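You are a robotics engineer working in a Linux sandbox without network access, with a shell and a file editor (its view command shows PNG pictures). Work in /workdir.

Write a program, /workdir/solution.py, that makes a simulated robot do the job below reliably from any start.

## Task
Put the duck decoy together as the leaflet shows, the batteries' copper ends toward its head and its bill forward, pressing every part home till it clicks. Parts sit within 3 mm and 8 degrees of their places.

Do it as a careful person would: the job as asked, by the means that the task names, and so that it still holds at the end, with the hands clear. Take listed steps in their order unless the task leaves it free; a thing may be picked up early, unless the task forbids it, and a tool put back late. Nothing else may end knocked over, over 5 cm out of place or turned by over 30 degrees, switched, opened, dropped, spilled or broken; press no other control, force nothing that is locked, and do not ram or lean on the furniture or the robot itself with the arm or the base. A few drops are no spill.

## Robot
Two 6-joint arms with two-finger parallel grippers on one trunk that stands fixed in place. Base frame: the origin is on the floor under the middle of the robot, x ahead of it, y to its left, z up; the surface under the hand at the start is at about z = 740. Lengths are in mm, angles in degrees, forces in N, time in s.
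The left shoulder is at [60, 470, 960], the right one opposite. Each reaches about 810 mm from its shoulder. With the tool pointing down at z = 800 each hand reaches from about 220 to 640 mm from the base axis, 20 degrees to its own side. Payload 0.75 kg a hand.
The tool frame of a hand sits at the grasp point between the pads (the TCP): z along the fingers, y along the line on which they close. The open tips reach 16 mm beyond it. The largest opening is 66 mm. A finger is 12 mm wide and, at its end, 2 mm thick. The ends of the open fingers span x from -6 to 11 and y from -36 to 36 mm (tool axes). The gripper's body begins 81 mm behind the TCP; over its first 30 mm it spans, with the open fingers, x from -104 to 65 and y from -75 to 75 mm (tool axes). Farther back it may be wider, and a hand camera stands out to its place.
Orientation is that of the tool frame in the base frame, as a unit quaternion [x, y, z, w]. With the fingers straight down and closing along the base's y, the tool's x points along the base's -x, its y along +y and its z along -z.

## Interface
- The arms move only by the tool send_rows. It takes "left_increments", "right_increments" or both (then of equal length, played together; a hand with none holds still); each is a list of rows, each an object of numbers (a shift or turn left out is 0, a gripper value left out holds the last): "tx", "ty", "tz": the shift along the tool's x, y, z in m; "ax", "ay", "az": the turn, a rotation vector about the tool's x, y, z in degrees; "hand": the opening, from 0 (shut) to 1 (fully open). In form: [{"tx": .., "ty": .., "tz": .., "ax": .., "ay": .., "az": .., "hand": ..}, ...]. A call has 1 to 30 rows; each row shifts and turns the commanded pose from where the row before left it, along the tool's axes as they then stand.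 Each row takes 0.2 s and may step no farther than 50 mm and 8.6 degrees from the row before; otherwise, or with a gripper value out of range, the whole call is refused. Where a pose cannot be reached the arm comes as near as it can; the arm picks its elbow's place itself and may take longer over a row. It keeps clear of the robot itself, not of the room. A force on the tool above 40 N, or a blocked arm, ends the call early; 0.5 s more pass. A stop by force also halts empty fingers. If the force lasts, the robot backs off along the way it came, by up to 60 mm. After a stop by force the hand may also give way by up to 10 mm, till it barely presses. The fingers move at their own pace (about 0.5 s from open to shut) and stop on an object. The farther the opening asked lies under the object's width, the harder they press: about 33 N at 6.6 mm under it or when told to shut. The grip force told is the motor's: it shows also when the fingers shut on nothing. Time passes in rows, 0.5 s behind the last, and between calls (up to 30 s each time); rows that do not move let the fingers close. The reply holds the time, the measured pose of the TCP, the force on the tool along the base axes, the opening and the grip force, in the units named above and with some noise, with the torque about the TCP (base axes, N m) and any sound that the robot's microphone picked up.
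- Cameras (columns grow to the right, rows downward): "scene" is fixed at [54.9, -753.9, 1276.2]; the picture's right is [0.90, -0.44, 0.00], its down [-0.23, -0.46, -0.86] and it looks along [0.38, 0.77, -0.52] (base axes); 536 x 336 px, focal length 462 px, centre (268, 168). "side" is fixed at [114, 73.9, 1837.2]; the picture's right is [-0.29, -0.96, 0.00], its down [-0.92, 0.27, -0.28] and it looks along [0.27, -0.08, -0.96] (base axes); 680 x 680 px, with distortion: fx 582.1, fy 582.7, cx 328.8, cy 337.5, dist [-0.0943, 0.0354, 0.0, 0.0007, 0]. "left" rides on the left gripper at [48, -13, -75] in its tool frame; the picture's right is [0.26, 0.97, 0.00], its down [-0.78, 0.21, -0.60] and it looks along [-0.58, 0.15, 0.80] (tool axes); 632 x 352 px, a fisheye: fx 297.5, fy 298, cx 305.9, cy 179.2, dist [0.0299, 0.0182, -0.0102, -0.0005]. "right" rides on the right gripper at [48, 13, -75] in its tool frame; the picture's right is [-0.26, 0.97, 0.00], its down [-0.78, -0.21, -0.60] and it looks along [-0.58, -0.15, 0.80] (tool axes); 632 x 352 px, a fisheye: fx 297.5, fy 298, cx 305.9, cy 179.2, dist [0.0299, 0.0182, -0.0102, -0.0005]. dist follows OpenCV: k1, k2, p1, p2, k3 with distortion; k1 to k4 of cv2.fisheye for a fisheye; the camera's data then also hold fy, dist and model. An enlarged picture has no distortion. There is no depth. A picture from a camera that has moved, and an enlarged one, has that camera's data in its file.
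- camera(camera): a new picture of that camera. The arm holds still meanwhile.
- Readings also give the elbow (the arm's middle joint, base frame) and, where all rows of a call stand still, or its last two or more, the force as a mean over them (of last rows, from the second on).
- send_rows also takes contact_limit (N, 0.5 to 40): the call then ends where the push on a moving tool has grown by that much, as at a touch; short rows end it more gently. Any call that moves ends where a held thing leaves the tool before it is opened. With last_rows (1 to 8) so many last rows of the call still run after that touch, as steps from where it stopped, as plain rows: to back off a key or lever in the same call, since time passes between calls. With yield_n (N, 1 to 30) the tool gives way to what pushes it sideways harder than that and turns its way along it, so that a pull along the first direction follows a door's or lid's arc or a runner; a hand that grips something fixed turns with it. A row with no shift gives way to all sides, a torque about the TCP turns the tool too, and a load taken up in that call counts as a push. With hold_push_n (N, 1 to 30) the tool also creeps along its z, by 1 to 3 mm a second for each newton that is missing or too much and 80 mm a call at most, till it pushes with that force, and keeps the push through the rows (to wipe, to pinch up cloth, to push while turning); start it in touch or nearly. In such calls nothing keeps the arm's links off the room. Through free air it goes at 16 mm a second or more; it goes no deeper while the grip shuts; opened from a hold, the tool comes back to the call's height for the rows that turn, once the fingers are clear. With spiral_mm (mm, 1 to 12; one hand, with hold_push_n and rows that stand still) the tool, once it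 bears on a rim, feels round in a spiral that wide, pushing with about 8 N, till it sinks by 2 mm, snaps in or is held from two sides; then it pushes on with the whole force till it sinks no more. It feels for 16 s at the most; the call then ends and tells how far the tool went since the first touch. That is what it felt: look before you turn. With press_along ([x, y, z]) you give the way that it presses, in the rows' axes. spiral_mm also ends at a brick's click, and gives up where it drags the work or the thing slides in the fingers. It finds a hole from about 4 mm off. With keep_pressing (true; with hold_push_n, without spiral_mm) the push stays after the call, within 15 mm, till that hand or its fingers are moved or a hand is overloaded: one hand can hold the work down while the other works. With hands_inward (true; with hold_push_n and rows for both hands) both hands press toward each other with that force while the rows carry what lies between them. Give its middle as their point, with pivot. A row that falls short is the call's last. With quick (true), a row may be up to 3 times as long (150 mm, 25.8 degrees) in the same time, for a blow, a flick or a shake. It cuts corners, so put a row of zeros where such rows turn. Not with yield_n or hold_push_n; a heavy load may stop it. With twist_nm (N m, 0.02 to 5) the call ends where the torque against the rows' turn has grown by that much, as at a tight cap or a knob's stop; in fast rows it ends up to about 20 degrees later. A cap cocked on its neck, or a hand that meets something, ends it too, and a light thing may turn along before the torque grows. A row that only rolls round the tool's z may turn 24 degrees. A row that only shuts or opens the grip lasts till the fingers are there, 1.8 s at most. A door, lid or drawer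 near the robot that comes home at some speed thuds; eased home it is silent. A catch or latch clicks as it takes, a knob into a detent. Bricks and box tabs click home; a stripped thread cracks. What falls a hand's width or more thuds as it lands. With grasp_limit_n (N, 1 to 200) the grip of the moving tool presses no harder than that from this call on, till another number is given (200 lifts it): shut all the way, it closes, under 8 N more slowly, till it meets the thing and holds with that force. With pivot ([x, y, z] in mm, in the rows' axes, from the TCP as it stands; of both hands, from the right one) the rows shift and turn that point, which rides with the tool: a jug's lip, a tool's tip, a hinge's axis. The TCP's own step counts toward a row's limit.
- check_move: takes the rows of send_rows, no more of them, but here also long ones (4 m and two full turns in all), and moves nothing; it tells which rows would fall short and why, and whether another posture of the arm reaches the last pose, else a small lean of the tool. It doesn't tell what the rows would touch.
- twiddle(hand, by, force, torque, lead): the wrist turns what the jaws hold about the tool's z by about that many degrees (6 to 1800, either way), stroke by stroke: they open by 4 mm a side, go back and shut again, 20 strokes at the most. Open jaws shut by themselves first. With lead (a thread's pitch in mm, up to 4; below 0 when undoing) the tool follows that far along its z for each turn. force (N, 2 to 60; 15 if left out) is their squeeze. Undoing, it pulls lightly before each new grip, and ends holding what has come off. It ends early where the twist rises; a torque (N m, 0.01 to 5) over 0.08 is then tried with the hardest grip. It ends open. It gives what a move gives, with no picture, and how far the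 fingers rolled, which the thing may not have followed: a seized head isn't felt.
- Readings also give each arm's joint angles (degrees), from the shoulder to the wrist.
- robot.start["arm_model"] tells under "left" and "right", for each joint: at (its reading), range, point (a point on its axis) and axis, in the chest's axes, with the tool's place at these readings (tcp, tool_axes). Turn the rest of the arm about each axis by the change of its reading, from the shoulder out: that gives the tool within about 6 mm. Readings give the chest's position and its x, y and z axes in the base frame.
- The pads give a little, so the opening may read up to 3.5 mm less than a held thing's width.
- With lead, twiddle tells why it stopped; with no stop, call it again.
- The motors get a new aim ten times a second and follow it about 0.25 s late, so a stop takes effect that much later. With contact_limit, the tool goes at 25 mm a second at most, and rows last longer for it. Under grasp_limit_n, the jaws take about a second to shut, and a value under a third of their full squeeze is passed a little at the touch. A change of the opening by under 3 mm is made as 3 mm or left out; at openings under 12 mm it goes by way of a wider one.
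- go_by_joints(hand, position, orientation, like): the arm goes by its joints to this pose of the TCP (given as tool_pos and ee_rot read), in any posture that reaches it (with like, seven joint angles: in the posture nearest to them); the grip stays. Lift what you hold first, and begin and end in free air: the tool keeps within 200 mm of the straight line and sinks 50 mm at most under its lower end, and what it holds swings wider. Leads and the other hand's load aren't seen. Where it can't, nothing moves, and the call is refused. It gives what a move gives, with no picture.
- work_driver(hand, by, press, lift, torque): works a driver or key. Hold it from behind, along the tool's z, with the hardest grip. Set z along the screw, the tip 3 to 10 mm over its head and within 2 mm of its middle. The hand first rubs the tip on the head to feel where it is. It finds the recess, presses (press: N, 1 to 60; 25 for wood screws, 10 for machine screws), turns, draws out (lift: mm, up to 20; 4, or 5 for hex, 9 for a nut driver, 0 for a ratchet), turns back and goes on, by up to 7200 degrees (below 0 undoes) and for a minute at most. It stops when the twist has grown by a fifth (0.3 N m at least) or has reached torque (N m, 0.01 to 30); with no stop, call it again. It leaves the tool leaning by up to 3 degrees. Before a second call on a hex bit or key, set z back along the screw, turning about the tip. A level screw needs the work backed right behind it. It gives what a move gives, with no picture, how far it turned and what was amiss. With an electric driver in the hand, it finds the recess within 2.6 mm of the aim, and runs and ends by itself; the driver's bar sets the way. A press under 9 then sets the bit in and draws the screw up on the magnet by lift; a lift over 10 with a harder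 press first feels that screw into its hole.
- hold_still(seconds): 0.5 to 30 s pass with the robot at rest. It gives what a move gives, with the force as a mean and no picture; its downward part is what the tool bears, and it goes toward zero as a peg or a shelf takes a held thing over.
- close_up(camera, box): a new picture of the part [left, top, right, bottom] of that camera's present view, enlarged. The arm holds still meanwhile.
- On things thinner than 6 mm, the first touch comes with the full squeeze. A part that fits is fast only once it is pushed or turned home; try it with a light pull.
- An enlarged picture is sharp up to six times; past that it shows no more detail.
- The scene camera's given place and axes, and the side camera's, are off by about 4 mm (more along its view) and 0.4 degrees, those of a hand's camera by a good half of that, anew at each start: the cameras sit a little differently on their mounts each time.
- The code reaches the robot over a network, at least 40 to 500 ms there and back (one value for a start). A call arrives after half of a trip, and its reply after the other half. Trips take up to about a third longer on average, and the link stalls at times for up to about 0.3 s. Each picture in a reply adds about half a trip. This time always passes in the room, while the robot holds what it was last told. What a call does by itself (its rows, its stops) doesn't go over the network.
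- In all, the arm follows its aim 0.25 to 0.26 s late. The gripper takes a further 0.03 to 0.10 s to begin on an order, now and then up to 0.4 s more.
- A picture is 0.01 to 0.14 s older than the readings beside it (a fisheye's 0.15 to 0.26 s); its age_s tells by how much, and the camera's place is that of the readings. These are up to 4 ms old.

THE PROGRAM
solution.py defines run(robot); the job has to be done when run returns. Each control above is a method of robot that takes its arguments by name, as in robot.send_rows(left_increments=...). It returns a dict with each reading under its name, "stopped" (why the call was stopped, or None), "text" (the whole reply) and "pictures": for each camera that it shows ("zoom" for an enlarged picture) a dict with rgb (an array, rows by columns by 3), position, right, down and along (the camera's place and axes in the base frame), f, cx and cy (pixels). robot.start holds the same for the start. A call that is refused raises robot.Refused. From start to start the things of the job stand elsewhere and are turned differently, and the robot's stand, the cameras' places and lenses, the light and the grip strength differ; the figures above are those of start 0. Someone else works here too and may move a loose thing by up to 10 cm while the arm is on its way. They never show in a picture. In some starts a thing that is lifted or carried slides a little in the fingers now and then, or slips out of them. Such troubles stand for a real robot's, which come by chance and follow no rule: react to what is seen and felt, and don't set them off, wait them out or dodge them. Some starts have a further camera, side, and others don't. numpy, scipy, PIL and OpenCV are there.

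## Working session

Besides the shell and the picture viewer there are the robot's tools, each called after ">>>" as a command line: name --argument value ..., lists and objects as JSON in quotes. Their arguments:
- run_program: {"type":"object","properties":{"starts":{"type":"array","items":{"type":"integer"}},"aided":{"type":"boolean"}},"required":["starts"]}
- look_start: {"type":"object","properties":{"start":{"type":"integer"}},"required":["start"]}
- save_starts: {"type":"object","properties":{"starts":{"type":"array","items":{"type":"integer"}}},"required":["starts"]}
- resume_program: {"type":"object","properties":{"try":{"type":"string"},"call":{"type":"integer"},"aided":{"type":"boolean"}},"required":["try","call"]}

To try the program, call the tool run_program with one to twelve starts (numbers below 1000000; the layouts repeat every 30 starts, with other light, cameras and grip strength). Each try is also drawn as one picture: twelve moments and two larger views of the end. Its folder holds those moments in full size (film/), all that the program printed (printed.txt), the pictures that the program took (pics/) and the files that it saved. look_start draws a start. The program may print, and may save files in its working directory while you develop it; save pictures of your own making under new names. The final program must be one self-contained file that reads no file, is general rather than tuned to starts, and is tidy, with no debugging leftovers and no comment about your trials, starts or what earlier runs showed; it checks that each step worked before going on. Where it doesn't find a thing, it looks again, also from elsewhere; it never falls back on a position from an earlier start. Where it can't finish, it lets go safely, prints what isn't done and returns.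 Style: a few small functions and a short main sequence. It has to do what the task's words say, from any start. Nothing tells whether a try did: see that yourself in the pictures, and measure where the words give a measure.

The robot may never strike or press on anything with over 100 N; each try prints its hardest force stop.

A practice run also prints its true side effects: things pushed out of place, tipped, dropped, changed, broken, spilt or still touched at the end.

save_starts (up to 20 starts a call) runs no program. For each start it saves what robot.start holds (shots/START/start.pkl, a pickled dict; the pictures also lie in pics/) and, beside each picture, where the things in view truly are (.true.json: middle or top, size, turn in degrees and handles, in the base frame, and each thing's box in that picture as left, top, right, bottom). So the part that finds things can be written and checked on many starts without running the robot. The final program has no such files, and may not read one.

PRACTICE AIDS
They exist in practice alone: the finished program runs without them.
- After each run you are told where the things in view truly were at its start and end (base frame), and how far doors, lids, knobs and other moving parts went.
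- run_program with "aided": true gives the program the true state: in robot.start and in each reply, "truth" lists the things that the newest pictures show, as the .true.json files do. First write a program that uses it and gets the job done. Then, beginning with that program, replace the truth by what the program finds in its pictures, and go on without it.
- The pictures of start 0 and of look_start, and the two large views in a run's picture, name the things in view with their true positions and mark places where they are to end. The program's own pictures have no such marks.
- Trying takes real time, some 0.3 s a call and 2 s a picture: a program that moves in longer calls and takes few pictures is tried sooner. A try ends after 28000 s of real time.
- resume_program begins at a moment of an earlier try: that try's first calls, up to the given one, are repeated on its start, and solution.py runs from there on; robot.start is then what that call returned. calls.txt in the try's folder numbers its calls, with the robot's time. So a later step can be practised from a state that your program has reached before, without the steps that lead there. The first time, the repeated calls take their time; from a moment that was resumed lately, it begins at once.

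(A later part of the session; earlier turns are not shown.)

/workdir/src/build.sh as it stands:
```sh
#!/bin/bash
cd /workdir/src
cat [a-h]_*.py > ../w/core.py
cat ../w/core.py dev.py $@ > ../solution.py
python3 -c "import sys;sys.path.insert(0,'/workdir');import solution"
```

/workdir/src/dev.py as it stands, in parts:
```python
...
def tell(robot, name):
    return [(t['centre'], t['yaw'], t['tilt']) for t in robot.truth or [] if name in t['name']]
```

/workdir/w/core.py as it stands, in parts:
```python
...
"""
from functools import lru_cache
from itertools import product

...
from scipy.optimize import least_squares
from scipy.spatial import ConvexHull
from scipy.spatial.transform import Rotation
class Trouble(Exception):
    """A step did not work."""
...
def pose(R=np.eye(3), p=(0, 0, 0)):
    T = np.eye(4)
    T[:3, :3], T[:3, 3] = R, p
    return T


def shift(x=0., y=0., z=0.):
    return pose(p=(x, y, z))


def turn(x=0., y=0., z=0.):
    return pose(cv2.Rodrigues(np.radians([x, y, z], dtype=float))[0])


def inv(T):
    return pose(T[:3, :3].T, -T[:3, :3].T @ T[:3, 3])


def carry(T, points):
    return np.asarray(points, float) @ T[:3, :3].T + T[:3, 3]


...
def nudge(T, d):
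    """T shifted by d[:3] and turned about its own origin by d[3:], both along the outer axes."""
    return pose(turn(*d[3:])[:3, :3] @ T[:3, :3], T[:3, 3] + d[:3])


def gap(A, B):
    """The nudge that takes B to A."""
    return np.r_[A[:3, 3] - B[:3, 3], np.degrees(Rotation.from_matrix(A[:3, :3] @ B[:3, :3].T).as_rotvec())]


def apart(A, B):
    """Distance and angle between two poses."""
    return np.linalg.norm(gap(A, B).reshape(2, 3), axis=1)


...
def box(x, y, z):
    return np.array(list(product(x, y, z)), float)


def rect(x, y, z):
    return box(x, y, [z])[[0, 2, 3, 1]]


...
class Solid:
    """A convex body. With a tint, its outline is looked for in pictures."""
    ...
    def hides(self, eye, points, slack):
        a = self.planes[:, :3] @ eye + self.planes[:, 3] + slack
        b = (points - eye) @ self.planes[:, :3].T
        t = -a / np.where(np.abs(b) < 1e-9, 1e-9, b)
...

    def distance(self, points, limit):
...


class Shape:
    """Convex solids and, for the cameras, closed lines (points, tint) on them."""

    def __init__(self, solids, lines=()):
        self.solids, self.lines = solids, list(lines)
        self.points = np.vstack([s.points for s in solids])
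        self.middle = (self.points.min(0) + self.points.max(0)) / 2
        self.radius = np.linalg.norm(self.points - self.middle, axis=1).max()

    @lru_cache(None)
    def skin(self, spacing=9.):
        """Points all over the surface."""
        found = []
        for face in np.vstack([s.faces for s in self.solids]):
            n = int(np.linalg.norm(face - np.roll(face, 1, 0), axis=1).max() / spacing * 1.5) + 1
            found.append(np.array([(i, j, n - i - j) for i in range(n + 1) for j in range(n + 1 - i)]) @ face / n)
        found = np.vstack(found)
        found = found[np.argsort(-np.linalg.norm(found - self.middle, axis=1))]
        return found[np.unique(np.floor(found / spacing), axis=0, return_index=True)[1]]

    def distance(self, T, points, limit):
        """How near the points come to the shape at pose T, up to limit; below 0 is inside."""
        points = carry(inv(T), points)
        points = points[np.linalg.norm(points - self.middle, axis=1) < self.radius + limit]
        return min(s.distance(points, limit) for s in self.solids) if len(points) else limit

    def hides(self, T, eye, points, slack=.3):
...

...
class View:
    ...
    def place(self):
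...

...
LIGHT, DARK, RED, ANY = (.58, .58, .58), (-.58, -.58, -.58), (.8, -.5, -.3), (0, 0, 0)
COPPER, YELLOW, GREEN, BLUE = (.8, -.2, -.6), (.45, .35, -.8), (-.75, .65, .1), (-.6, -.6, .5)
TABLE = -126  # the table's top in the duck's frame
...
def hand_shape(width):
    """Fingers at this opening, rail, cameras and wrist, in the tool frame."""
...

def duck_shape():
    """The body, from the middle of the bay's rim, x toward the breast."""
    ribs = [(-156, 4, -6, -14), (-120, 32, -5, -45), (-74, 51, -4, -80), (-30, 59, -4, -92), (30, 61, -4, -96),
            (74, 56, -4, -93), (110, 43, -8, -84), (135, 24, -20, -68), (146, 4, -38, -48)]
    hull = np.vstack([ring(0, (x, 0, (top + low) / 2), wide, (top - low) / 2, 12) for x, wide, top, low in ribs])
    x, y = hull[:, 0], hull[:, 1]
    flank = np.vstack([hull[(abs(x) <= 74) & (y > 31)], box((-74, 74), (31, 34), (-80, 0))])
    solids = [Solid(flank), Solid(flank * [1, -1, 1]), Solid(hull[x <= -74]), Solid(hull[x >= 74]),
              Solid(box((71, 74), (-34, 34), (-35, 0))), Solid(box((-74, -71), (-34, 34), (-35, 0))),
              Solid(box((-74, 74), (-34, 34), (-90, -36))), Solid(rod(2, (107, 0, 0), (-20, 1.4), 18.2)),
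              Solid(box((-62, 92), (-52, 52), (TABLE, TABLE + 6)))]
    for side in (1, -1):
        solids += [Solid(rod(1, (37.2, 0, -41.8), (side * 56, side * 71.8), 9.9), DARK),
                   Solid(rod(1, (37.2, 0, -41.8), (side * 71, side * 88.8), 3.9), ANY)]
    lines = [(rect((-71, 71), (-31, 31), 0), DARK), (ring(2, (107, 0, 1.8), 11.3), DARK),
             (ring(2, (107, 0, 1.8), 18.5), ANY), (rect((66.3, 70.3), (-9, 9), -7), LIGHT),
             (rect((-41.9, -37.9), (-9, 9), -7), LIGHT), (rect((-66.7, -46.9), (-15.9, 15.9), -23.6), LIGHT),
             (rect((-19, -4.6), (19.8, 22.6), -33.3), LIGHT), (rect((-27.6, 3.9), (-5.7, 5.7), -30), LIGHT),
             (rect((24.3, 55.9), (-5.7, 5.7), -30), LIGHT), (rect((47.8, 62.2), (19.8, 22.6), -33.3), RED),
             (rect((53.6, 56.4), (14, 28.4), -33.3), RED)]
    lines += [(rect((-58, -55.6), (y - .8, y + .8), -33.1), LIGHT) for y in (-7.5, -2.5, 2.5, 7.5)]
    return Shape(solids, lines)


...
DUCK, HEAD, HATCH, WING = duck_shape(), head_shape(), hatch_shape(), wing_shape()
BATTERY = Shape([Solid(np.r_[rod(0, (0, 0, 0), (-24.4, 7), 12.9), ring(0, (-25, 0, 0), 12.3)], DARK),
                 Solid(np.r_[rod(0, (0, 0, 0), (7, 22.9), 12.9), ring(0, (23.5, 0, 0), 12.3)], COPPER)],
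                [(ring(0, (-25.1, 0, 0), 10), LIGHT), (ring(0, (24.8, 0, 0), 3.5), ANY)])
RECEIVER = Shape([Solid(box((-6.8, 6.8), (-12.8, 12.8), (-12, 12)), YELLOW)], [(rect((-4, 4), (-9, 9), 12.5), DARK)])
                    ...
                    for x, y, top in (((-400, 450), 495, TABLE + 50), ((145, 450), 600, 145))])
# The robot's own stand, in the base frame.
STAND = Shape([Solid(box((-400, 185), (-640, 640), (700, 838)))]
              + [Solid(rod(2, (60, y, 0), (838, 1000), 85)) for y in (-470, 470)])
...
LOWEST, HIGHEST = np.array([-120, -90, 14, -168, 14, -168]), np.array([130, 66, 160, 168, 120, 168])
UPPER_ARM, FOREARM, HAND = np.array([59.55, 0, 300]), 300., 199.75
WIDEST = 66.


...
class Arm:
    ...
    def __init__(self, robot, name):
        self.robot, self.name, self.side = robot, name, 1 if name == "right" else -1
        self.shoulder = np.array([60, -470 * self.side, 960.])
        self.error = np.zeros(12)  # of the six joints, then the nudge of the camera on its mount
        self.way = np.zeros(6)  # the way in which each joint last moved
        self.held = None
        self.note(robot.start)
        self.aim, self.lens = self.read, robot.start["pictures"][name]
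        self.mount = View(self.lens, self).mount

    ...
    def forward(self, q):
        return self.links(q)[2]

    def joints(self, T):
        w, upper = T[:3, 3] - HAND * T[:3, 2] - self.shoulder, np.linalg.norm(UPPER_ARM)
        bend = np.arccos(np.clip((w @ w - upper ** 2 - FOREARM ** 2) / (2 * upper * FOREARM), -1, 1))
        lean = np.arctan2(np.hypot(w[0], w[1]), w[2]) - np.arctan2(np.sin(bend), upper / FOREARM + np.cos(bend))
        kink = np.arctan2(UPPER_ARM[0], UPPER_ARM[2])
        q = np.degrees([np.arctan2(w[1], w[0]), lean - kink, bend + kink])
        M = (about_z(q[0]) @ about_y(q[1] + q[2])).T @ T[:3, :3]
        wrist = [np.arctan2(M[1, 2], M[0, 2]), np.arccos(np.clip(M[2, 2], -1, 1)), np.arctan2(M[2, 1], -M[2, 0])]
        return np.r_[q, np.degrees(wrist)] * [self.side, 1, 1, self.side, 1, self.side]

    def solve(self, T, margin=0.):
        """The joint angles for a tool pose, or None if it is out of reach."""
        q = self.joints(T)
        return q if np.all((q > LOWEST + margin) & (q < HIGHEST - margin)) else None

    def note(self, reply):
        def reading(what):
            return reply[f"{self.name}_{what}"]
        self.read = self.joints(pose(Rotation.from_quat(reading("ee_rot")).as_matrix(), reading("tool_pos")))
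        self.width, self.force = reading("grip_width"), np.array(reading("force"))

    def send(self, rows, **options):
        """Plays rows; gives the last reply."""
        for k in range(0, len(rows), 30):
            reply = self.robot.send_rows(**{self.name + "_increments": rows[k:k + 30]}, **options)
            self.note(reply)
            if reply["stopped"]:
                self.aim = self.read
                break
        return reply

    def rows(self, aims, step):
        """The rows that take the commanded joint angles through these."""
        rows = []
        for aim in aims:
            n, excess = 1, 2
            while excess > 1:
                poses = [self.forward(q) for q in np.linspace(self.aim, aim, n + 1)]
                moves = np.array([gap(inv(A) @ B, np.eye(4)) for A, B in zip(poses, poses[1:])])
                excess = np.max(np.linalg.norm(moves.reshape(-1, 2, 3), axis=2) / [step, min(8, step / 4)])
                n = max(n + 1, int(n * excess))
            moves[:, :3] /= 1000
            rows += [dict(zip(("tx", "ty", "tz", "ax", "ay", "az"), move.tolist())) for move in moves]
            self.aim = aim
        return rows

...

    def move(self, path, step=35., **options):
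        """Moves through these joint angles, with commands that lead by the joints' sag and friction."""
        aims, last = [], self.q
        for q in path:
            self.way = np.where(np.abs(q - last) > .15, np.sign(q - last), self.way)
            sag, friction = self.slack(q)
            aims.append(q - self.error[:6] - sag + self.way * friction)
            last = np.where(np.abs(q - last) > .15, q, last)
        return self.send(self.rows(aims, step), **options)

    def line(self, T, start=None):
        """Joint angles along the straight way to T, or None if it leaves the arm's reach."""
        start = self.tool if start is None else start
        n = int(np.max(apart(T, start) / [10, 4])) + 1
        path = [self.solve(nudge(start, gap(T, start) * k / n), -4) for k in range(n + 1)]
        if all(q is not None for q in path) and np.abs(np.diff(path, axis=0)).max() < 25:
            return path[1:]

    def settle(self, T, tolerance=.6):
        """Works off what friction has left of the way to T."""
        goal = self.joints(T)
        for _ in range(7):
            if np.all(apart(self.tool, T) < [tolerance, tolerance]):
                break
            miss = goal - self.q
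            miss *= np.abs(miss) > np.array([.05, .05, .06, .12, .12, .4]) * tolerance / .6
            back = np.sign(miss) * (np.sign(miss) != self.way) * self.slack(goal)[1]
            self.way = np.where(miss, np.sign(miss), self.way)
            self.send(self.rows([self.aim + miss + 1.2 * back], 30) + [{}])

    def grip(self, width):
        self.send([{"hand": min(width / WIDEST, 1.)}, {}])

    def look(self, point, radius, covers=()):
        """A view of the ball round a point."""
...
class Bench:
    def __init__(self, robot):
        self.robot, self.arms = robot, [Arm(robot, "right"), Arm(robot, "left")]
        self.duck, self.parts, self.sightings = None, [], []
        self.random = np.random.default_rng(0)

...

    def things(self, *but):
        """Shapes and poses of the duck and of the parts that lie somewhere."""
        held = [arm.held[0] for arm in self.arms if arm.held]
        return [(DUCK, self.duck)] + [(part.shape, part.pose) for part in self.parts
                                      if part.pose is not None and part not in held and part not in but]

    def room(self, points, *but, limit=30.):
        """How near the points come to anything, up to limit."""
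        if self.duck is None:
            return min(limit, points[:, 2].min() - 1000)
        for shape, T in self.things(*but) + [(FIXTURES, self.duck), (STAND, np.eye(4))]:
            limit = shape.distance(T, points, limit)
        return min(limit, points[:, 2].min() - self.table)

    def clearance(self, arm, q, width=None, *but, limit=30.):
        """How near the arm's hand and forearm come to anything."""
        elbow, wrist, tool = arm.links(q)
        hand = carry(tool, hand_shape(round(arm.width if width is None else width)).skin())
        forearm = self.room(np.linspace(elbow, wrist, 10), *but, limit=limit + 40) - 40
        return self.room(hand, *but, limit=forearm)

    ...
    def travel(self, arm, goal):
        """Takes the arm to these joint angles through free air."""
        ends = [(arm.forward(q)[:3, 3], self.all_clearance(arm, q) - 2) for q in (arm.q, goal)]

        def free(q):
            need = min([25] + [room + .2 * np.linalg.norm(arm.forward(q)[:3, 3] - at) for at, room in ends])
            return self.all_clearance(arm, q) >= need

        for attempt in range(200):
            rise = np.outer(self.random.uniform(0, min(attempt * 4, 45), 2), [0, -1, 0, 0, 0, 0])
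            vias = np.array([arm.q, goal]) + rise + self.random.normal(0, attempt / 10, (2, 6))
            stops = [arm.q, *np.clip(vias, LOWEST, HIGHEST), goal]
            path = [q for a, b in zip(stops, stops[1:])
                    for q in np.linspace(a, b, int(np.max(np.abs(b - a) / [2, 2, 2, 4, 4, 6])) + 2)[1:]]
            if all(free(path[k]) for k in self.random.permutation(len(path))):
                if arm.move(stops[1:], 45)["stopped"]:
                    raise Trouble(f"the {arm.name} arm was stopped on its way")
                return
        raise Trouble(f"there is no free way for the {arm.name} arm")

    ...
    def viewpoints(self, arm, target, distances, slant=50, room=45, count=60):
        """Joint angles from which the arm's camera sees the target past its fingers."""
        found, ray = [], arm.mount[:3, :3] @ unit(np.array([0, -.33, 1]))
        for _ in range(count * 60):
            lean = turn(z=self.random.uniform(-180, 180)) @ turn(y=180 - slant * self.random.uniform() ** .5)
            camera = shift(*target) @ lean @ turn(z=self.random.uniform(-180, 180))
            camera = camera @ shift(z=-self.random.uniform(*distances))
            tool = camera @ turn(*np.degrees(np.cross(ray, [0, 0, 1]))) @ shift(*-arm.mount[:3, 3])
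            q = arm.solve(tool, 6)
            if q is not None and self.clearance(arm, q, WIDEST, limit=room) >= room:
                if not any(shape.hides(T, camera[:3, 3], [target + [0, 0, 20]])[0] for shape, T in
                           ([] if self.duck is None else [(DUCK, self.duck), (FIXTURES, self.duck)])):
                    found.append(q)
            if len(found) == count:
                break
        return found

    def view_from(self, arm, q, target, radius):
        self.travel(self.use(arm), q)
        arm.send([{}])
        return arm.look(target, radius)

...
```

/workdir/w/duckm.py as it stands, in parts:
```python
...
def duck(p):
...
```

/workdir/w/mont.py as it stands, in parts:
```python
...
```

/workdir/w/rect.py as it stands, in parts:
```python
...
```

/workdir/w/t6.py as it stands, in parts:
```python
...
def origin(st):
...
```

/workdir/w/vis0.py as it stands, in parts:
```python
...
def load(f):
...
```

View /workdir/w/a.png

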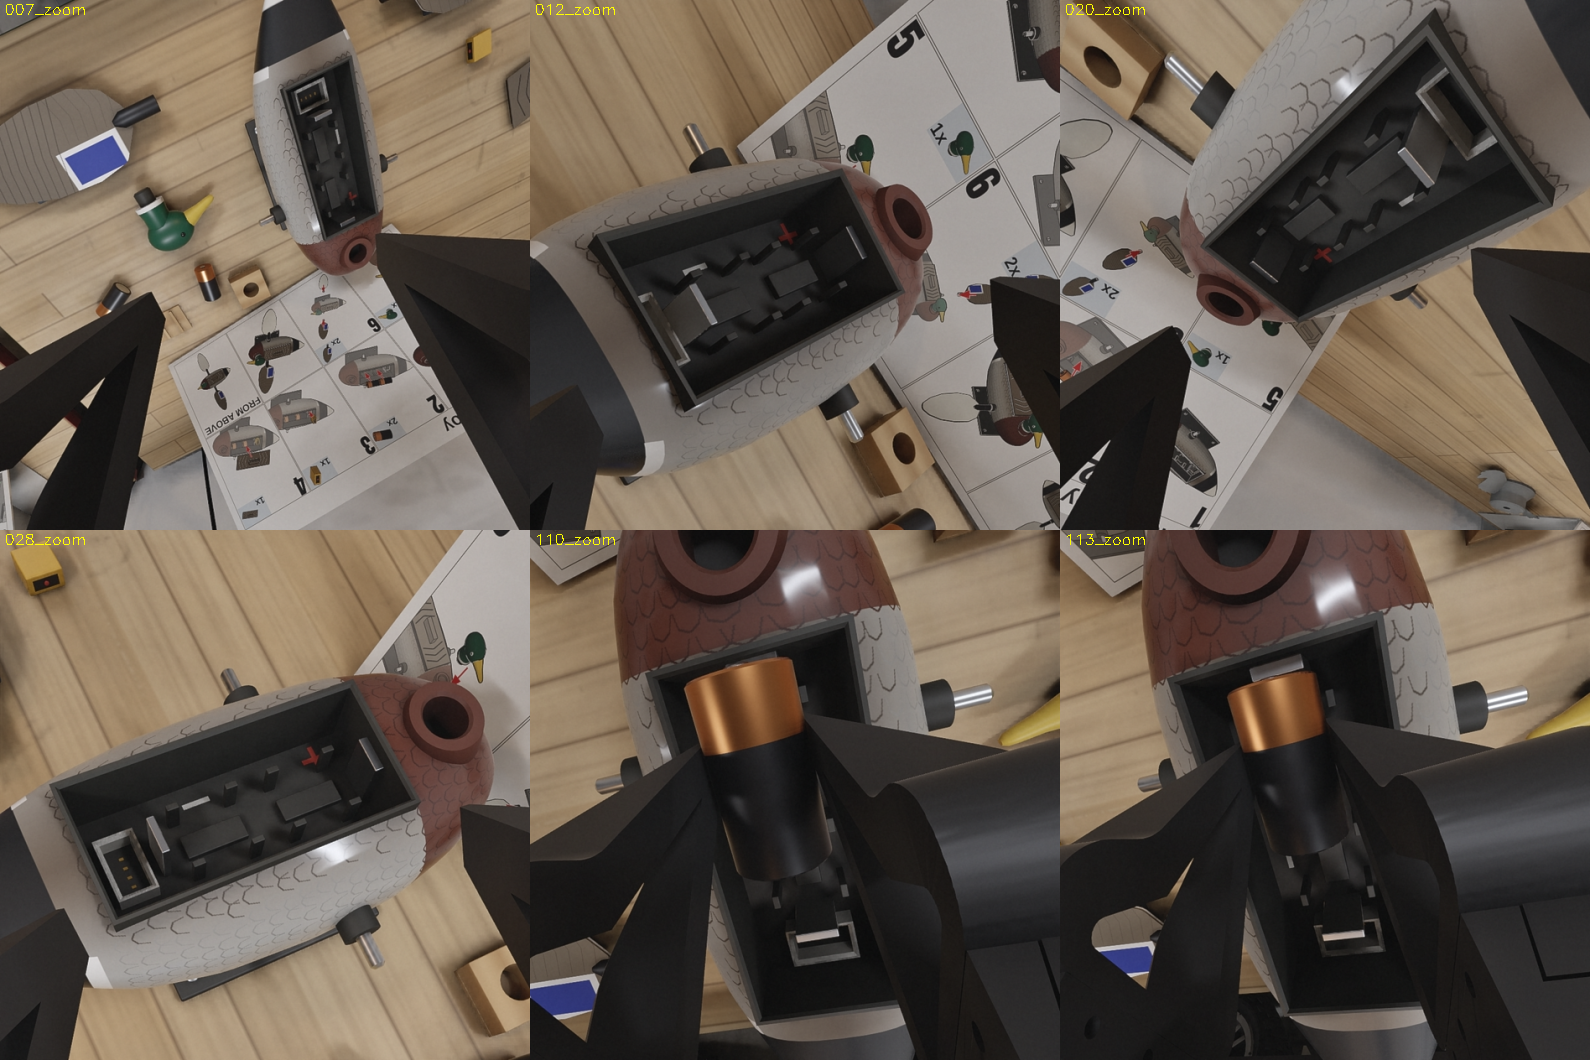

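```bash
cd /workdir/src && python3 - <<'E'
import re
s=open('a_geometry.py').read()
s=s.replace("from functools import lru_cache\n","from collections import namedtuple\nfrom functools import lru_cache\n")
s=s.replace("from scipy.spatial import ConvexHull","from scipy.sparse.csgraph import dijkstra\nfrom scipy.spatial import ConvexHull")
open('a_geometry.py','w').write(s)

s=open('c_models.py').read()
s=s.replace('''def duck_shape():''','''@lru_cache(None)
def hand_points(width):
    """Points on the hand, close together on the fingers' ends."""
    fine = Shape(hand_shape(width).solids[:2]).skin(4.)
    return np.vstack([fine[fine[:, 2] > -28], hand_shape(width).skin(14.)])


def duck_shape():''')
s=s.replace('''              Solid(box((-62, 92), (-52, 52), (TABLE, TABLE + 6)))]
''','''              Solid(box((-66.7, -46.9), (-15.9, 15.9), (-36, -33.5))), Solid(box((-62, 92), (-52, 52), (TABLE, TABLE + 6)))]
''')
a=s.index('BLOCK = '); b=s.index('# The robot')
s=s[:a]+'''LEAFLET = Shape([Solid(np.r_[rect((0, 193), (-210, 210), 0), rect((135, 139), (-210, 210), 265)])],
                [(np.array([(0, -210, 1), (0, 210, 1), (135, 210, 265), (135, -210, 265)]) + [-.5, 0, .3], ANY)])
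# To keep clear of, in the duck's frame: the receiver's socket, the block, the wings' pads, the wall, the neighbours.
FIXTURES = Shape([Solid(box((115, 164), (-153, -104), (TABLE, TABLE + 22))),
                  Solid(box((420, 450), (-2000, 2000), (TABLE, 600)))]
                 + [Solid(box(x, np.multiply(y, side), z)) for side in (1, -1) for x, y, z in (
                     ((-66.7, -46.9), (13.4, 15.9), (-36, -23.6)), ((-141, -71), (198, 305), (TABLE, TABLE + 17)),
                     ((-400, 450), (495, 2000), (TABLE, TABLE + 50)), ((145, 450), (600, 2000), (TABLE, 145)))])
'''+s[b:]
s=s.replace("Solid(box((-66.7, -46.9), (-15.9, 15.9), (-36, -33.5))), ","")
open('c_models.py','w').write(s)

s=open('d_arm.py').read()
a=s.index('    def joints(self, T):'); b=s.index('    def note(')
s=s[:a]+'''    def joints(self, T):
        """The joint angles for a tool pose, or for an array of them."""
        x, y, z = np.moveaxis(T[..., :3, 3] - HAND * T[..., :3, 2] - self.shoulder, -1, 0)
        upper, kink = np.linalg.norm(UPPER_ARM), np.arctan2(UPPER_ARM[0], UPPER_ARM[2])
        bend = np.arccos(np.clip((x * x + y * y + z * z - upper ** 2 - FOREARM ** 2) / (2 * upper * FOREARM), -1, 1))
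        pan = np.arctan2(y, x)
        lean = np.arctan2(np.hypot(x, y), z) - np.arctan2(np.sin(bend), upper / FOREARM + np.cos(bend))
        x, y, z = np.moveaxis(T[..., :3, :3], (-2, -1), (0, 1))
        x, y = np.cos(pan) * x + np.sin(pan) * y, np.cos(pan) * y - np.sin(pan) * x
        x, z = np.cos(lean + bend) * x - np.sin(lean + bend) * z, np.cos(lean + bend) * z + np.sin(lean + bend) * x
        wrist = np.arctan2(y[2], x[2]), np.arccos(np.clip(z[2], -1, 1)), np.arctan2(z[1], -z[0])
        q = np.degrees(np.stack([pan, lean - kink, bend + kink, *wrist], axis=-1))
        return q * [self.side, 1, 1, self.side, 1, self.side]

    def spare(self, T):
        """How far the joints are from their limits at a tool pose; below 0 it is out of reach."""
        q = self.joints(T)
        return np.minimum((q - LOWEST) / [1, 1, 2.5, 1, 1, 1], HIGHEST - q).min(-1)

'''+s[b:]
a=s.index('    def line('); b=s.index('    def settle(')
s=s[:a]+'''    def line(self, T):
        """Joint angles along the straight way to T; what the hand holds turns about its own origin."""
        grip = self.held[1] if self.held else np.eye(4)
        start, way = self.tool @ grip, gap(T @ grip, self.tool @ grip)
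        n = int(np.max(apart(T, self.tool) / [10, 4])) + 1
        poses = np.array([nudge(start, way * k / n) @ inv(grip) for k in range(n + 1)])
        if self.spare(poses[1:]).min() > -1 and np.abs(np.diff(self.joints(poses), axis=0)).max() < 25:
            return self.joints(poses[1:])

    def straight(self, T, step=15.):
        path = self.line(T)
        if path is None:
            raise Trouble(f"the {self.name} arm cannot go straight on from here")
        self.move(path, step)

'''+s[b:]
a=s.index('    def send('); b=s.index('    def rows(')
s=s[:a]+'''    def send(self, rows):
        """Plays rows, and counts the clicks that are heard."""
        for k in range(0, len(rows), 30):
            reply = self.robot.send_rows(**{self.name + "_increments": rows[k:k + 30]})
            self.note(reply)
            self.clicks += any(sound in str(reply.get("heard")) for sound in ("snap", "click"))
            if reply["stopped"]:
                self.aim, self.adrift = self.read, True
                raise Trouble(f"the {self.name} arm was stopped: {reply['stopped']}")

    def anchor(self):
        """Makes the commanded pose known again, in free air."""
        T = self.forward(self.read)
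        self.note(self.robot.go_by_joints(hand=self.name, position=T[:3, 3].tolist(), like=self.angles,
                                          orientation=Rotation.from_matrix(T[:3, :3]).as_quat().tolist()))
        self.aim, self.adrift = self.joints(T), False

'''+s[b:]
s=s.replace('''        self.width, self.force = reading("grip_width"), np.array(reading("force"))''','''        self.width, self.force, self.angles = reading("grip_width"), np.array(reading("force")), reading("joint angles")''')
s=s.replace('''        self.held = None
''','''        self.held, self.clicks, self.adrift = None, 0, True  # held is a part and its pose in the tool frame
''')
s=s.replace("def move(self, path, step=35., **options):","def move(self, path, step):").replace("return self.send(self.rows(aims, step), **options)","self.send(self.rows(aims, step) + [{}])")
s=s.replace('''    def grip(self''','''    def lean(self, rest, point, force):
        """Leads the command rest by what makes the soft joints push on a point with this force."""
        at = carry(inv(self.tool), point)
        slopes = [(carry(self.forward(self.q + d / 100), at) - point) * 100 for d in np.eye(6)]
        self.send(self.rows([rest + np.degrees(slopes @ force) / 1000 / STIFFNESS], 6) + [{}])

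    def grip(self''')
s=s.replace("WIDEST = 66.\n","STIFFNESS = np.array([4, 6, 5, 1.6, 2.2, 1.6])  # N m a degree\nWIDEST = 66.\n")
open('d_arm.py','w').write(s)

s=open('e_bench.py').read()
s=s.replace("self.duck, self.parts, self.sightings = None, [], []","self.duck, self.leaflet, self.parts, self.sightings = None, None, [], []")
a=s.index('    def things('); b=s.index('    def clearance(')
s=s[:a]+'''    def things(self, *but):
        """Shapes and poses of all that stands or lies on the bench."""
        if self.duck is None:
            return []
        but += tuple(arm.held[0] for arm in self.arms if arm.held)
        stands = [self.leaflet] if self.leaflet is not None else [self.duck @ shift(145, y, TABLE) for y in (-90, 90)]
        return ([(DUCK, self.duck), (FIXTURES, self.duck)] + [(LEAFLET, T) for T in stands]
                + [(part.shape, part.place.pose) for part in self.parts if part.place and part not in but])

    def room(self, points, *but, limit=30.):
        """How near the points come to anything, up to limit."""
        limit = min(limit, points[:, 2].min() - (1000 if self.duck is None else self.table))
        for shape, T in self.things(*but) + [(STAND, np.eye(4))]:
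            limit = shape.distance(T, points, limit)
        return limit

'''+s[b:]
s=s.replace("hand_shape(round(arm.width if width is None else width)).skin())","hand_points(round(arm.width if width is None else width)))")
s=s.replace('''        """Takes the arm to these joint angles through free air."""
''','''        """Takes the arm to these joint angles through free air."""
        if arm.adrift:
            arm.anchor()
''')
s=s.replace('''                if arm.move(stops[1:], 45)["stopped"]:
                    raise Trouble(f"the {arm.name} arm was stopped on its way")
                return
''','''                return arm.move(stops[1:], 45)
''')
s=s.replace('''            q = arm.solve(tool, 6)
            if q is not None and self.clearance(arm, q, WIDEST, limit=room) >= room:
                if not any(shape.hides(T, camera[:3, 3], [target + [0, 0, 20]])[0] for shape, T in
                           ([] if self.duck is None else [(DUCK, self.duck), (FIXTURES, self.duck)])):
                    found.append(q)
''','''            if arm.spare(tool) > 5 and self.clearance(arm, arm.joints(tool), WIDEST, limit=room) >= room:
                if not any(shape.hides(T, camera[:3, 3], [target + [0, 0, 20]])[0] for shape, T in self.things()[:3]):
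                    found.append(arm.joints(tool))
''')
s=s.replace('''        arm.send([{}])
        return arm.look(target, radius)''','''        return arm.look(target, radius)''')
open('e_bench.py','w').write(s)
E
cat > f_parts.py <<'E'


# ---------------------------------------------------------------- the parts

UP = np.array([0, 0, 1.])
PLAY = 8  # the jaws open this much wider than a part
Grasp = namedtuple("Grasp", "tool width")  # the tool's pose in the part's frame
# Where a part can be. In a seat or hole, out leads out of it; the part is past its mouth, and then clear, so far out.
Place = namedtuple("Place", "pose out mouth clear toll", defaults=(0 * UP, 0, 0, 0))


def grasps(frames, reach, width):
    """The fingers come down each frame's z and close along its y, with their tips so far past its origin."""
    return [Grasp(F @ turn(y=180) @ turn(z=flip) @ shift(-2.3, 0, reach - 16), width)
            for F in frames for flip in (0, 180)]


class Part:
    """A part with its grasps, its poses at rest on the table, and the turns that leave it the same (twins)."""

    def __init__(self, name, shape, tint, holds, rests, seat, twins=(np.eye(4),), loose=()):
        self.name, self.shape, self.tint, self.seat, self.twins, self.loose = name, shape, tint, seat, twins, loose
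        self.grasps = [g for g in holds if shape.distance(inv(g.tool), hand_points(g.width + PLAY), 1) >= 1]
        self.rests = [shift(z=-carry(T, shape.points)[:, 2].min()) @ T @ shift(*-shape.middle * [1, 1, 0]) for T in rests]
        self.place, self.views, self.done = None, [], False


def battery(x):
    holds = grasps([turn(y=pitch) for pitch in range(-45, 46, 15)], 7, 26)
    return Part("battery", BATTERY, DARK, holds, [np.eye(4)], Place(shift(x, 0, -16.6), UP, 24, 48),
                [turn(x=roll) for roll in (0, -8, 8, -16, 16)])


def receiver():
    holds = grasps([shift(z=z) @ turn(y=pitch) for z in (0, 4) for pitch in range(-135, 136, 15)], 2, 26)
    return Part("receiver", RECEIVER, YELLOW, holds, [turn(y=90), np.eye(4)], Place(shift(-56.8, 0, -21.5), UP, 11, 52),
                [np.eye(4), turn(z=180)])


def hatch():
    holds = grasps([shift(z=11) @ turn(y=pitch) for pitch in range(-45, 46, 15)], 4.5, 12)
    return Part("hatch", HATCH, BLUE, holds, [np.eye(4)], Place(np.eye(4), UP, 7, 30), [np.eye(4), turn(z=180)])


def head():
    neck = [shift(z=10) @ turn(z=side) @ turn(y=pitch) for side in range(60, 301, 15) for pitch in (55, 65, 75)]
    skull = [shift(6, 0, 40) @ turn(y=pitch) for pitch in range(-60, 46, 15)]
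    seat = Place(shift(107, 0, 1.8), UP, 16, 36)
    return Part("head", HEAD, GREEN, grasps(neck, 8, 35) + grasps(skull, 10, 41), [turn(x=87), turn(x=-87)], seat,
                loose=[seat._replace(pose=seat.pose @ turn(z=yaw)) for yaw in range(0, 360, 15)])


def wing(side):
    """The leaflet shows the left wing (side 1) brown side up, and the right one white side up."""
    hub = [shift(y=19) @ turn(y=roll) @ turn(x=pitch) @ turn(z=90)
           for roll in range(0, 360, 15) for pitch in (-30, -15, 0, 15) if abs(roll % 180 - 90) > 20]
    seat = Place(shift(37.2, side * 72.4, -41.8) @ turn(x=90 - side * 90), np.array([0, side, 0.]), 17, 36)
    return Part("wing", WING, BLUE, grasps(hub, 9, 15), [np.eye(4)], seat,
                loose=[seat._replace(pose=seat.pose @ shift(y=3) @ turn(y=roll)) for roll in range(0, 360, 15)])
E
cat > g_plan.py <<'E'


# ---------------------------------------------------------------- planning: which hand takes a part how, and where to

BACK = 60  # the hand comes at a part, and leaves it, from this far along its fingers


def in_base(bench, place, toll=0.):
    return place._replace(pose=bench.duck @ place.pose, out=bench.duck[:3, :3] @ place.out, toll=toll)


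def free_spots(bench, part, count=500):
    """Places on the table where the part can be put down to be taken anew."""
    spots = []
    for x, y, yaw in bench.random.uniform([-150, -380, 0], [90, 380, 360], (count, 3)):
        T = bench.duck @ shift(x, y, TABLE) @ turn(z=yaw) @ part.rests[bench.random.integers(len(part.rests))]
        room = bench.room(carry(T, part.shape.skin(14.)) + 30 * UP, part) if x > part.shape.radius - 190 else 0
        room = min(room, bench.room(carry(T, part.shape.skin(14.)), part, table=False))
        if room > 12:
            spots.append(Place(T, toll=(30 - room) / 6 + abs(y) / 200))
    return spots


def reach_costs(bench, arm, places, twins, holds):
    """The cost of each hold at each twin of each place, as far as the arm's joints and the table's top tell."""
    T = np.array([p.pose for p in places])[:, None, None] @ np.array(twins)[:, None] @ np.array([g.tool for g in holds])
    lift = np.array([shift(*p.out * p.clear) for p in places])[:, None, None]
    spare = np.min([arm.spare(X) for X in (T, T @ shift(z=-BACK), lift @ T)], axis=0)
    corners = np.array([hand_shape(g.width + PLAY).points for g in holds])
    height = np.einsum("pthi,hni->pthn", T[..., 2, :3], corners).min(-1) + T[..., 2, 3] - bench.table
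    return np.where((spare > 2) & (height > .8), np.maximum(14 - spare, 0) ** 2 / 12, np.inf)


def room_cost(bench, part, arm, grasp, place, twin):
    """The cost of how near the hand comes to things when it takes or leaves the part at a place."""
    T = place.pose @ twin @ grasp.tool
    away = shift(*place.out * place.clear) @ T if place.clear else T @ shift(z=-BACK)
    room = bench.clearance(arm, arm.joints(T), grasp.width + PLAY, part, limit=8)
    for X in (T @ shift(z=-BACK / 2), T @ shift(z=-BACK), away):
        if room > .5:
            room = min(room, bench.clearance(arm, arm.joints(X), grasp.width + PLAY, part, limit=16) / 2)
    room = min(room, bench.room(carry(away @ inv(grasp.tool), part.shape.skin()), part, limit=8))
    return 12 / room - 1.5 if room > .5 else np.inf


def cheapest_chain(bench, part, between):
    """Links the part's place, or the hand that has it, to its seat by holds and places in between."""
    holder = [arm for arm in bench.arms if arm.held]
    holds = part.grasps + [Grasp(inv(arm.held[1]), round(arm.width + 1)) for arm in holder]
    places = [in_base(bench, part.seat), part.place] + between
    cost = np.concatenate([reach_costs(bench, arm, places, part.twins, holds) for arm in bench.arms], axis=2)
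    hands, n = list(product(bench.arms, holds)), len(places)
    start = n + len(holds) * (bench.arms.index(holder[0]) + 1) - 1 if holder else 1
    if holder:
        cost[:, :, len(holds) * (2 - bench.arms.index(holder[0])) - 1] = cost[1] = np.inf
    checked, graph = set(), np.zeros((n + len(hands),) * 2)
    tolls = np.array([[6 + place.toll / 2] for place in places])
    for _ in range(1500):
        graph[:n, n:] = cost.min(1) + tolls
        total, nearer = dijkstra(graph, directed=False, indices=0, return_predecessors=True)
        if np.isinf(total[start]):
            break
        chain = [start]
        while chain[-1]:
            chain.append(nearer[chain[-1]])
        links = [(min(pair), cost[min(pair), :, max(pair) - n].argmin(), max(pair) - n) for pair in zip(chain, chain[1:])]
        if checked.issuperset(links):
            return total[start], [(*hands[h], places[p]._replace(pose=places[p].pose @ part.twins[t])) for p, t, h in links]
        for p, t, h in set(links) - checked:
            cost[p, t, h] += room_cost(bench, part, *hands[h], places[p], part.twins[t])
            checked.add((p, t, h))
    return np.inf, None


def plan(bench, part):
    """The steps (arm, grasp, place) by which the part is taken and put, in turn, till it is in its seat."""
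    between = [in_base(bench, place, 2.) for place in part.loose]
    cost, steps = cheapest_chain(bench, part, between)
    if cost > (36 if part.loose else 24):
        cost, steps = min((cost, steps), cheapest_chain(bench, part, between + free_spots(bench, part)), key=lambda c: c[0])
    if steps is None:
        raise Trouble(f"no hand can take the {part.name} to its seat")
    bench.cost = cost
    return steps
E
python3 - <<'E'
s=open('/workdir/src/e_bench.py').read()
s=s.replace('''    def room(self, points, *but, limit=30.):''','''    def room(self, points, *but, limit=30., table=True):''')
s=s.replace('''        limit = min(limit, points[:, 2].min() - (1000 if self.duck is None else self.table))
''','''        if table:
            limit = min(limit, points[:, 2].min() - (1000 if self.duck is None else self.table))
''')
open('/workdir/src/e_bench.py','w').write(s)
s=open('/workdir/src/g_plan.py').read()
s=s.replace('''        room = bench.room(carry(T, part.shape.skin(14.)) + 30 * UP, part) if x > part.shape.radius - 190 else 0
        room = min(room, bench.room(carry(T, part.shape.skin(14.)), part, table=False))
        if room > 12:
''','''        room = bench.room(carry(T, part.shape.skin(14.)), part, table=False)
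        if room > 12 and x > part.shape.radius - 190:
''')
open('/workdir/src/g_plan.py','w').write(s)
E
cat > ../w/lay.py <<'E'
from dv import *
import time,sys
def truth(s):
    seen={}
    for g in sorted(glob.glob(f'/workdir/shots/{s}/**/*.true.json',recursive=True)):
        J=json.load(open(g));J=J if isinstance(J,list) else J.get('things',J)
        for t in J:
            c=t.get('centre') or t.get('middle');seen[(t['name'],tuple(c))]=dict(t,c=np.array(c,float))
    return list(seen.values())
def bench(s,flip=1,hflip=1):
    b=Bench(R);Tr=truth(s);get=lambda k:[t for t in Tr if k in t['name']]
    W=sorted(get('decoy wing'),key=lambda t:-t['c'][1]);b.duck=shift(W[0]['c'][0]+106,W[0]['c'][1]-245,866)
    b.parts=[battery(40),battery(-11.8),receiver(),hatch(),head(),wing(1),wing(-1)]
    P=[shift(*t['c'])@turn(z=t['yaw']) for t in get('decoy battery')]
    t=get('receiver')[0];P.append(shift(*t['c'])@turn(z=t['yaw'])@turn(y=90*flip))
    t=get('hatch')[0];P.append(shift(*t['c'][:2],747)@turn(z=t['yaw']))
    t=get('duck head')[0];P.append(shift(*t['c'])@turn(z=t['yaw'])@turn(x=t['tilt']*hflip)@shift(*-HEAD.middle))
    P+=[shift(*W[0]['c'])@shift(y=-110),shift(*W[1]['c'])@shift(y=110)@turn(z=180)]
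    for p,T in zip(b.parts,P): p.place=Place(T)
    t=get('duck decoy leaflet')[0];b.leaflet=shift(*t['c'][:2],740)@turn(z=t['yaw']+90)@shift(x=-96.5)
    return b
def kind(b,p): return 'seat' if p.clear and not p.toll else 'hole' if p.clear else 'table'
if __name__=='__main__':
  for s in map(int,sys.argv[1:]):
    b=bench(s);out=[]
    for p in b.parts:
        t=time.time()
        try: st=plan(b,p);o='%s %.0f '%(p.name[:4],b.cost)+''.join(a.name[0].upper()+kind(b,pl)[0] for a,g,pl in st[1::2])
        except Trouble as e: o=p.name[:4]+' NONE'
        out.append('%-22s'%(o+' %.0fs'%(time.time()-t)));p.place=in_base(b,p.seat)
    print(s,''.join(out),flush=True)
E
./build.sh; cd ../w; python3 -c "
from core import *
for p in (battery(0),receiver(),hatch(),head(),wing(1)): print(p.name,len(p.grasps))
print(len(hand_points(30)))"; timeout 500 python3 lay.py 0 1 2 3
```

```text
battery 14
receiver 76
hatch 14
head 70
wing 120
925Traceback (most recent call last):
  File "/workdir/w/lay.py", line 25, in <module>
    b=bench(s);out=[]
  File "/workdir/w/lay.py", line 20, in bench
    t=get('duck decoy leaflet')[0];b.leaflet=shift(*t['c'][:2],740)@turn(z=t['yaw']+90)@shift(x=-96.5)
      ~~~~~~~~~~~~~~~~~~~~~~~~~^^^
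IndexError: list index out of range
```

```bash
cd /workdir/w; python3 -c "
from lay import *
for s in range(30): print(s,[(t['name'],t['c'].tolist(),t['yaw'],t['size']) for t in truth(s) if 'leaflet' in t['name']][:3])
print(sorted({t['name'] for s in range(30) for t in truth(s)}))"; grep -n leaflet t6.py | head
```

```text
0 []
1 [('duck decoy leaflet', [662.0, 152.0, 873.0], -92.0, [420.0, 193.0, 265.0])]
2 []
3 []
4 []
5 [('duck decoy leaflet', [671.0, -19.0, 873.0], -90.0, [420.0, 193.0, 265.0])]
6 []
7 [('duck decoy leaflet', [627.0, 78.0, 873.0], -84.0, [420.0, 193.0, 265.0])]
8 [('duck decoy leaflet', [727.0, -55.0, 873.0], -90.0, [420.0, 193.0, 265.0])]
9 []
10 [('duck decoy leaflet', [695.0, 85.0, 873.0], -82.0, [420.0, 193.0, 265.0])]
11 [('duck decoy leaflet', [642.0, 184.0, 873.0], -86.0, [420.0, 193.0, 265.0])]
12 []
13 []
14 [('duck decoy leaflet', [707.0, 153.0, 873.0], -88.0, [420.0, 193.0, 265.0])]
15 [('duck decoy leaflet', [678.0, -108.0, 873.0], -82.0, [420.0, 193.0, 265.0])]
16 [('duck decoy leaflet', [723.0, 44.0, 873.0], -89.0, [420.0, 193.0, 265.0])]
17 []
18 [('duck decoy leaflet', [677.0, -105.0, 873.0], -90.0, [420.0, 193.0, 265.0])]
19 []
20 []
21 []
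22 [('duck decoy leaflet', [750.0, 4.0, 873.0], -86.0, [420.0, 193.0, 265.0])]
23 [('duck decoy leaflet', [699.0, 114.0, 873.0], -86.0, [420.0, 193.0, 265.0])]
24 [('duck decoy leaflet', [727.0, 95.0, 873.0], -90.0, [420.0, 193.0, 265.0])]
25 [('duck decoy leaflet', [668.0, -58.0, 873.0], -91.0, [420.0, 193.0, 265.0])]
26 [('duck decoy leaflet', [665.0, 128.0, 873.0], -90.0, [420.0, 193.0, 265.0])]
27 [('duck decoy leaflet', [669.0, 24.0, 873.0], -90.0, [420.0, 193.0, 265.0])]
28 [('duck decoy leaflet', [710.0, 293.0, 873.0], -89.0, [420.0, 193.0, 265.0])]
29 [('duck decoy leaflet', [668.0, 17.0, 873.0], -90.0, [420.0, 193.0, 265.0])]
['battery hatch', 'blue fuse', 'brown fuse', 'chipped propeller', 'decoy battery', 'decoy wing', 'duck decoy leaflet', 'duck head', 'fuse block lid', 'green fuse', 'orange fuse', 'red fuse', 'remote receiver', 'scrap tray', 'white fuse', 'yellow fuse']
```

```bash
cd /workdir/w; python3 - <<'E'
s=open('lay.py').read()
s=s.replace("t=get('duck decoy leaflet')[0];","t=(get('duck decoy leaflet')+[dict(c=b.duck[:3,3]+[290,20,0],yaw=-88)])[0];")
open('lay.py','w').write(s)
E
timeout 560 python3 lay.py 0 1 2 3 4 5
```

```text
0 batt 23 Rs 0s         batt 25 Rs 1s         rece 33 LtLs 2s       hatc 12 Ls 0s         head NONE 1s          wing 12 Ls 0s         wing 28 RhRs 0s       
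1 batt 31 RtLs 2s       batt NONE 0s          rece 31 LtLs 2s       hatc 12 Ls 0s         head 49 RtLhLs 1s     wing 12 Ls 0s         wing 43 RhRhRs 2s     
2 batt 44 RtLs 3s       batt 18 Ls 0s         rece 32 LtLs 2s       hatc 12 Ls 0s         head NONE 0s          wing 12 Ls 0s         wing 34 RhRs 0s       
3 batt 17 Rs 0s         batt 17 Rs 0s         rece 46 LtRs 3s       hatc NONE 0s          head 65 RhRhRhRs 2s   wing 14 Ls 0s         wing 27 RhRs 1s       
4 batt 18 Rs 0s         batt 33 RtRs 6s       rece 64 LtLtLtRs 10s  hatc 12 Ls 0s         head NONE 0s          wing 12 Ls 0s         wing 28 RhRs 0s       
5 batt 17 Rs 0s         batt 17 Rs 0s         rece 46 LtRs 3s       hatc 12 Ls 0s         head 46 RhRhLs 1s     wing 12 Ls 0s         wing 27 RhRs 1s       
```

```bash
cd /workdir/w; cat > why.py <<'E'
from lay import *
def why(b,p,pl,top=4):
    rows=[]
    for arm in b.arms:
        for S in p.twins:
            for g in p.grasps:
                T=pl.pose@S@g.tool;sp=[arm.spare(X) for X in (T,T@shift(z=-BACK),shift(*pl.out*pl.clear)@T)]
                h=carry(T,hand_shape(g.width+PLAY).points)[:,2].min()-b.table
                rows.append((min(min(sp)-2,(h-.8)*3),arm,S,g,sp,h,T))
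    rows.sort(key=lambda r:-r[0])
    for r in rows[:top]:
        m,arm,S,g,sp,h,T=r;print('  ',arm.name,'spare',np.array(sp),'h %.1f'%h,'q',arm.joints(T).round(),'tz',T[:3,2],'room %.1f'%room_cost(b,p,arm,g,pl,S),'c %.1f'%b.clearance(arm,arm.joints(T),g.width+PLAY,p))
if __name__=='__main__':
  for a in sys.argv[1:]:
    s,k=map(int,a.split(','));b=bench(s)
    for p in b.parts[:k]: p.place=in_base(b,p.seat)
    p=b.parts[k];print(s,p.name,'pick');why(b,p,p.place);print('seat');why(b,p,in_base(b,p.seat))
E
python3 why.py 0,4 1,1 2,4 3,3 4,4
```

```text
0 head pick
   right spare [27.56 31.25 27.56] h 3.9 q [29. 38. 94. 23. 54. 10.] tz [-0.22  0.24 -0.95] room 1.6 c 3.9
   right spare [ 1.42 -1.37  1.42] h -0.6 q [ 23.  38. 101.  42.  52. 167.] tz [-0.23  0.48 -0.85] room inf c -0.6
   right spare [27.36 33.68 27.36] h -0.6 q [ 23.  39.  99.  42.  52. -13.] tz [-0.23  0.48 -0.85] room inf c -0.6
   right spare [-2.37 -0.75 -2.37] h 3.9 q [  29.   38.   96.   23.   53. -170.] tz [-0.22  0.24 -0.95] room 1.6 c 3.9
seat
   right spare [21.02 25.65 22.03] h 117.3 q [ 55.  45.  78. -92.  36. 112.] tz [ 0.88  0.23 -0.42] room inf c -4.2
   right spare [20.8  25.83 22.1 ] h 74.9 q [ 55.  45.  78. -93.  36. -67.] tz [ 0.88  0.23 -0.42] room inf c -15.1
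   right spare [20.34 22.79 22.45] h 129.0 q [ 54.  44.  72. -66.  34.  87.] tz [ 0.79  0.21 -0.57] room inf c -3.6
   right spare [20.16 22.67 22.17] h 98.6 q [ 54.  44.  73. -67.  34. -92.] tz [ 0.79  0.21 -0.57] room inf c -3.2
1 battery pick
   right spare [-0.08 11.16 -0.08] h 0.3 q [18. 66. 40. 13. 56. 96.] tz [ 0.25  0.28 -0.93] room inf c 0.3
   right spare [-0.25 11.06 -0.25] h 0.3 q [ 18.  66.  39.  13.  56. -83.] tz [ 0.25  0.28 -0.93] room inf c 0.3
   right spare [-0.62 10.   -0.62] h -0.2 q [  13.   67.   42.   34.   55. -100.] tz [ 0.2   0.52 -0.83] room inf c -0.2
   right spare [-0.87  9.74 -0.87] h -0.2 q [13. 67. 42. 34. 55. 79.] tz [ 0.2   0.52 -0.83] room inf c -20.4
seat
   left spare [38.21 37.99 37.56] h 89.4 q [ 68.  26. 110. -60.  57. -78.] tz [ 0.71  0.19 -0.68] room inf c -6.1
   left spare [37.98 37.75 37.29] h 96.2 q [ 67.  26. 109. -60.  57. 101.] tz [ 0.71  0.19 -0.68] room inf c -5.0
   left spare [36.03 40.07 39.03] h 98.4 q [ 66.  23. 113. -64.  50. 109.] tz [ 0.71  0.1  -0.7 ] room inf c -3.7
   left spare [35.97 40.26 39.26] h 92.4 q [ 66.  23. 114. -64.  50. -70.] tz [ 0.71  0.1  -0.7 ] room inf c -4.5
2 head pick
   right spare [-12.56  -7.44 -12.56] h 9.4 q [ 39.  79.  11. -17.  93.  40.] tz [ 0.14 -0.26 -0.95] room 0.0 c 9.3
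   left spare [-12.59  -8.02 -12.59] h 9.4 q [48. 79. 11.  5. 74. 45.] tz [ 0.14 -0.26 -0.95] room inf c -13.9
   right spare [-12.62  -7.47 -12.62] h 9.4 q [  39.   79.   11.  -17.   94. -139.] tz [ 0.14 -0.26 -0.95] room 0.0 c 9.3
   left spare [-12.64  -8.05 -12.64] h 9.4 q [  48.   79.   11.    4.   73. -135.] tz [ 0.14 -0.26 -0.95] room inf c -13.1
seat
   left spare [28.97 32.05 28.35] h 115.5 q [ 52.  36.  86. -79.  44. -73.] tz [ 0.87  0.   -0.5 ] room inf c -2.8
   left spare [28.09 31.7  28.21] h 129.0 q [ 51.  37.  86. -73.  42. 103.] tz [ 0.82 -0.   -0.57] room 3.0 c 2.7
   left spare [28.74 31.83 28.08] h 155.5 q [ 52.  36.  86. -78.  44. 106.] tz [ 0.87  0.   -0.5 ] room 0.0 c 11.5
   left spare [28.07 31.94 28.48] h 98.6 q [ 52.  37.  86. -73.  42. -76.] tz [ 0.82 -0.   -0.57] room inf c -3.2
3 hatch pick
   right spare [-0.82 12.91 -0.82] h 6.1 q [ 42.  67.  46.  40.  32. 123.] tz [ 0.23  0.67 -0.71] room inf c -21.5
   right spare [-0.82 12.91 -0.82] h 6.1 q [ 42.  67.  46.  40.  32. 123.] tz [ 0.23  0.67 -0.71] room inf c -21.5
   right spare [-1.27 12.7  -1.27] h 11.2 q [ 42.  67.  45.  39.  33. -56.] tz [ 0.23  0.67 -0.71] room inf c -1.9
   right spare [-1.27 12.7  -1.27] h 11.2 q [ 42.  67.  45.  39.  33. -56.] tz [ 0.23  0.67 -0.71] room inf c -1.9
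seat
   right spare [31.87 32.04 31.  ] h 130.6 q [  55.   26.   94.  -34.   48. -105.] tz [ 0.5   0.   -0.87] room 0.0 c 10.9
   right spare [31.87 32.04 31.  ] h 130.6 q [  55.   26.   94.  -34.   48. -105.] tz [ 0.5  -0.   -0.87] room 0.0 c 10.9
   right spare [30.95 35.97 33.46] h 130.2 q [ 60.  25. 101. -60.  45. 101.] tz [ 0.71 -0.   -0.71] room 0.0 c 10.7
   right spare [30.95 35.97 33.46] h 130.2 q [ 60.  25. 101. -60.  45. 101.] tz [ 0.71  0.   -0.71] room 0.0 c 10.7
4 head pick
   right spare [20.53 24.21 20.53] h -0.3 q [  5.  45.  80.   9.  67. 134.] tz [-0.23  0.13 -0.97] room inf c -0.3
   right spare [19.93 23.67 19.93] h -0.3 q [  5.  46.  79.   9.  68. -46.] tz [-0.23  0.13 -0.97] room inf c -0.3
   left spare [-13.1   -9.91 -13.1 ] h -0.3 q [ 61.  79.  11.   8. 103. -72.] tz [-0.23  0.13 -0.97] room inf c -23.8
   left spare [-13.12  -9.92 -13.12] h -0.3 q [ 61.  79.  11.   8. 103. 108.] tz [-0.23  0.13 -0.97] room inf c -22.3
seat
   right spare [24.68 28.01 24.1 ] h 115.5 q [ 55.  41.  76. -73.  47. -79.] tz [ 0.87  0.   -0.5 ] room inf c -2.8
   right spare [24.52 24.09 27.5 ] h 99.5 q [  53.   41.   93. -121.   44.  141.] tz [ 0.93  0.25 -0.26] room inf c -5.2
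   right spare [24.05 31.78 27.88] h 53.1 q [  53.   42.   94. -121.   44.  -38.] tz [ 0.93  0.25 -0.26] room inf c -22.9
   right spare [24.52 27.78 23.81] h 155.5 q [ 54.  41.  75. -72.  48. 100.] tz [ 0.87  0.   -0.5 ] room 0.0 c 11.5
```

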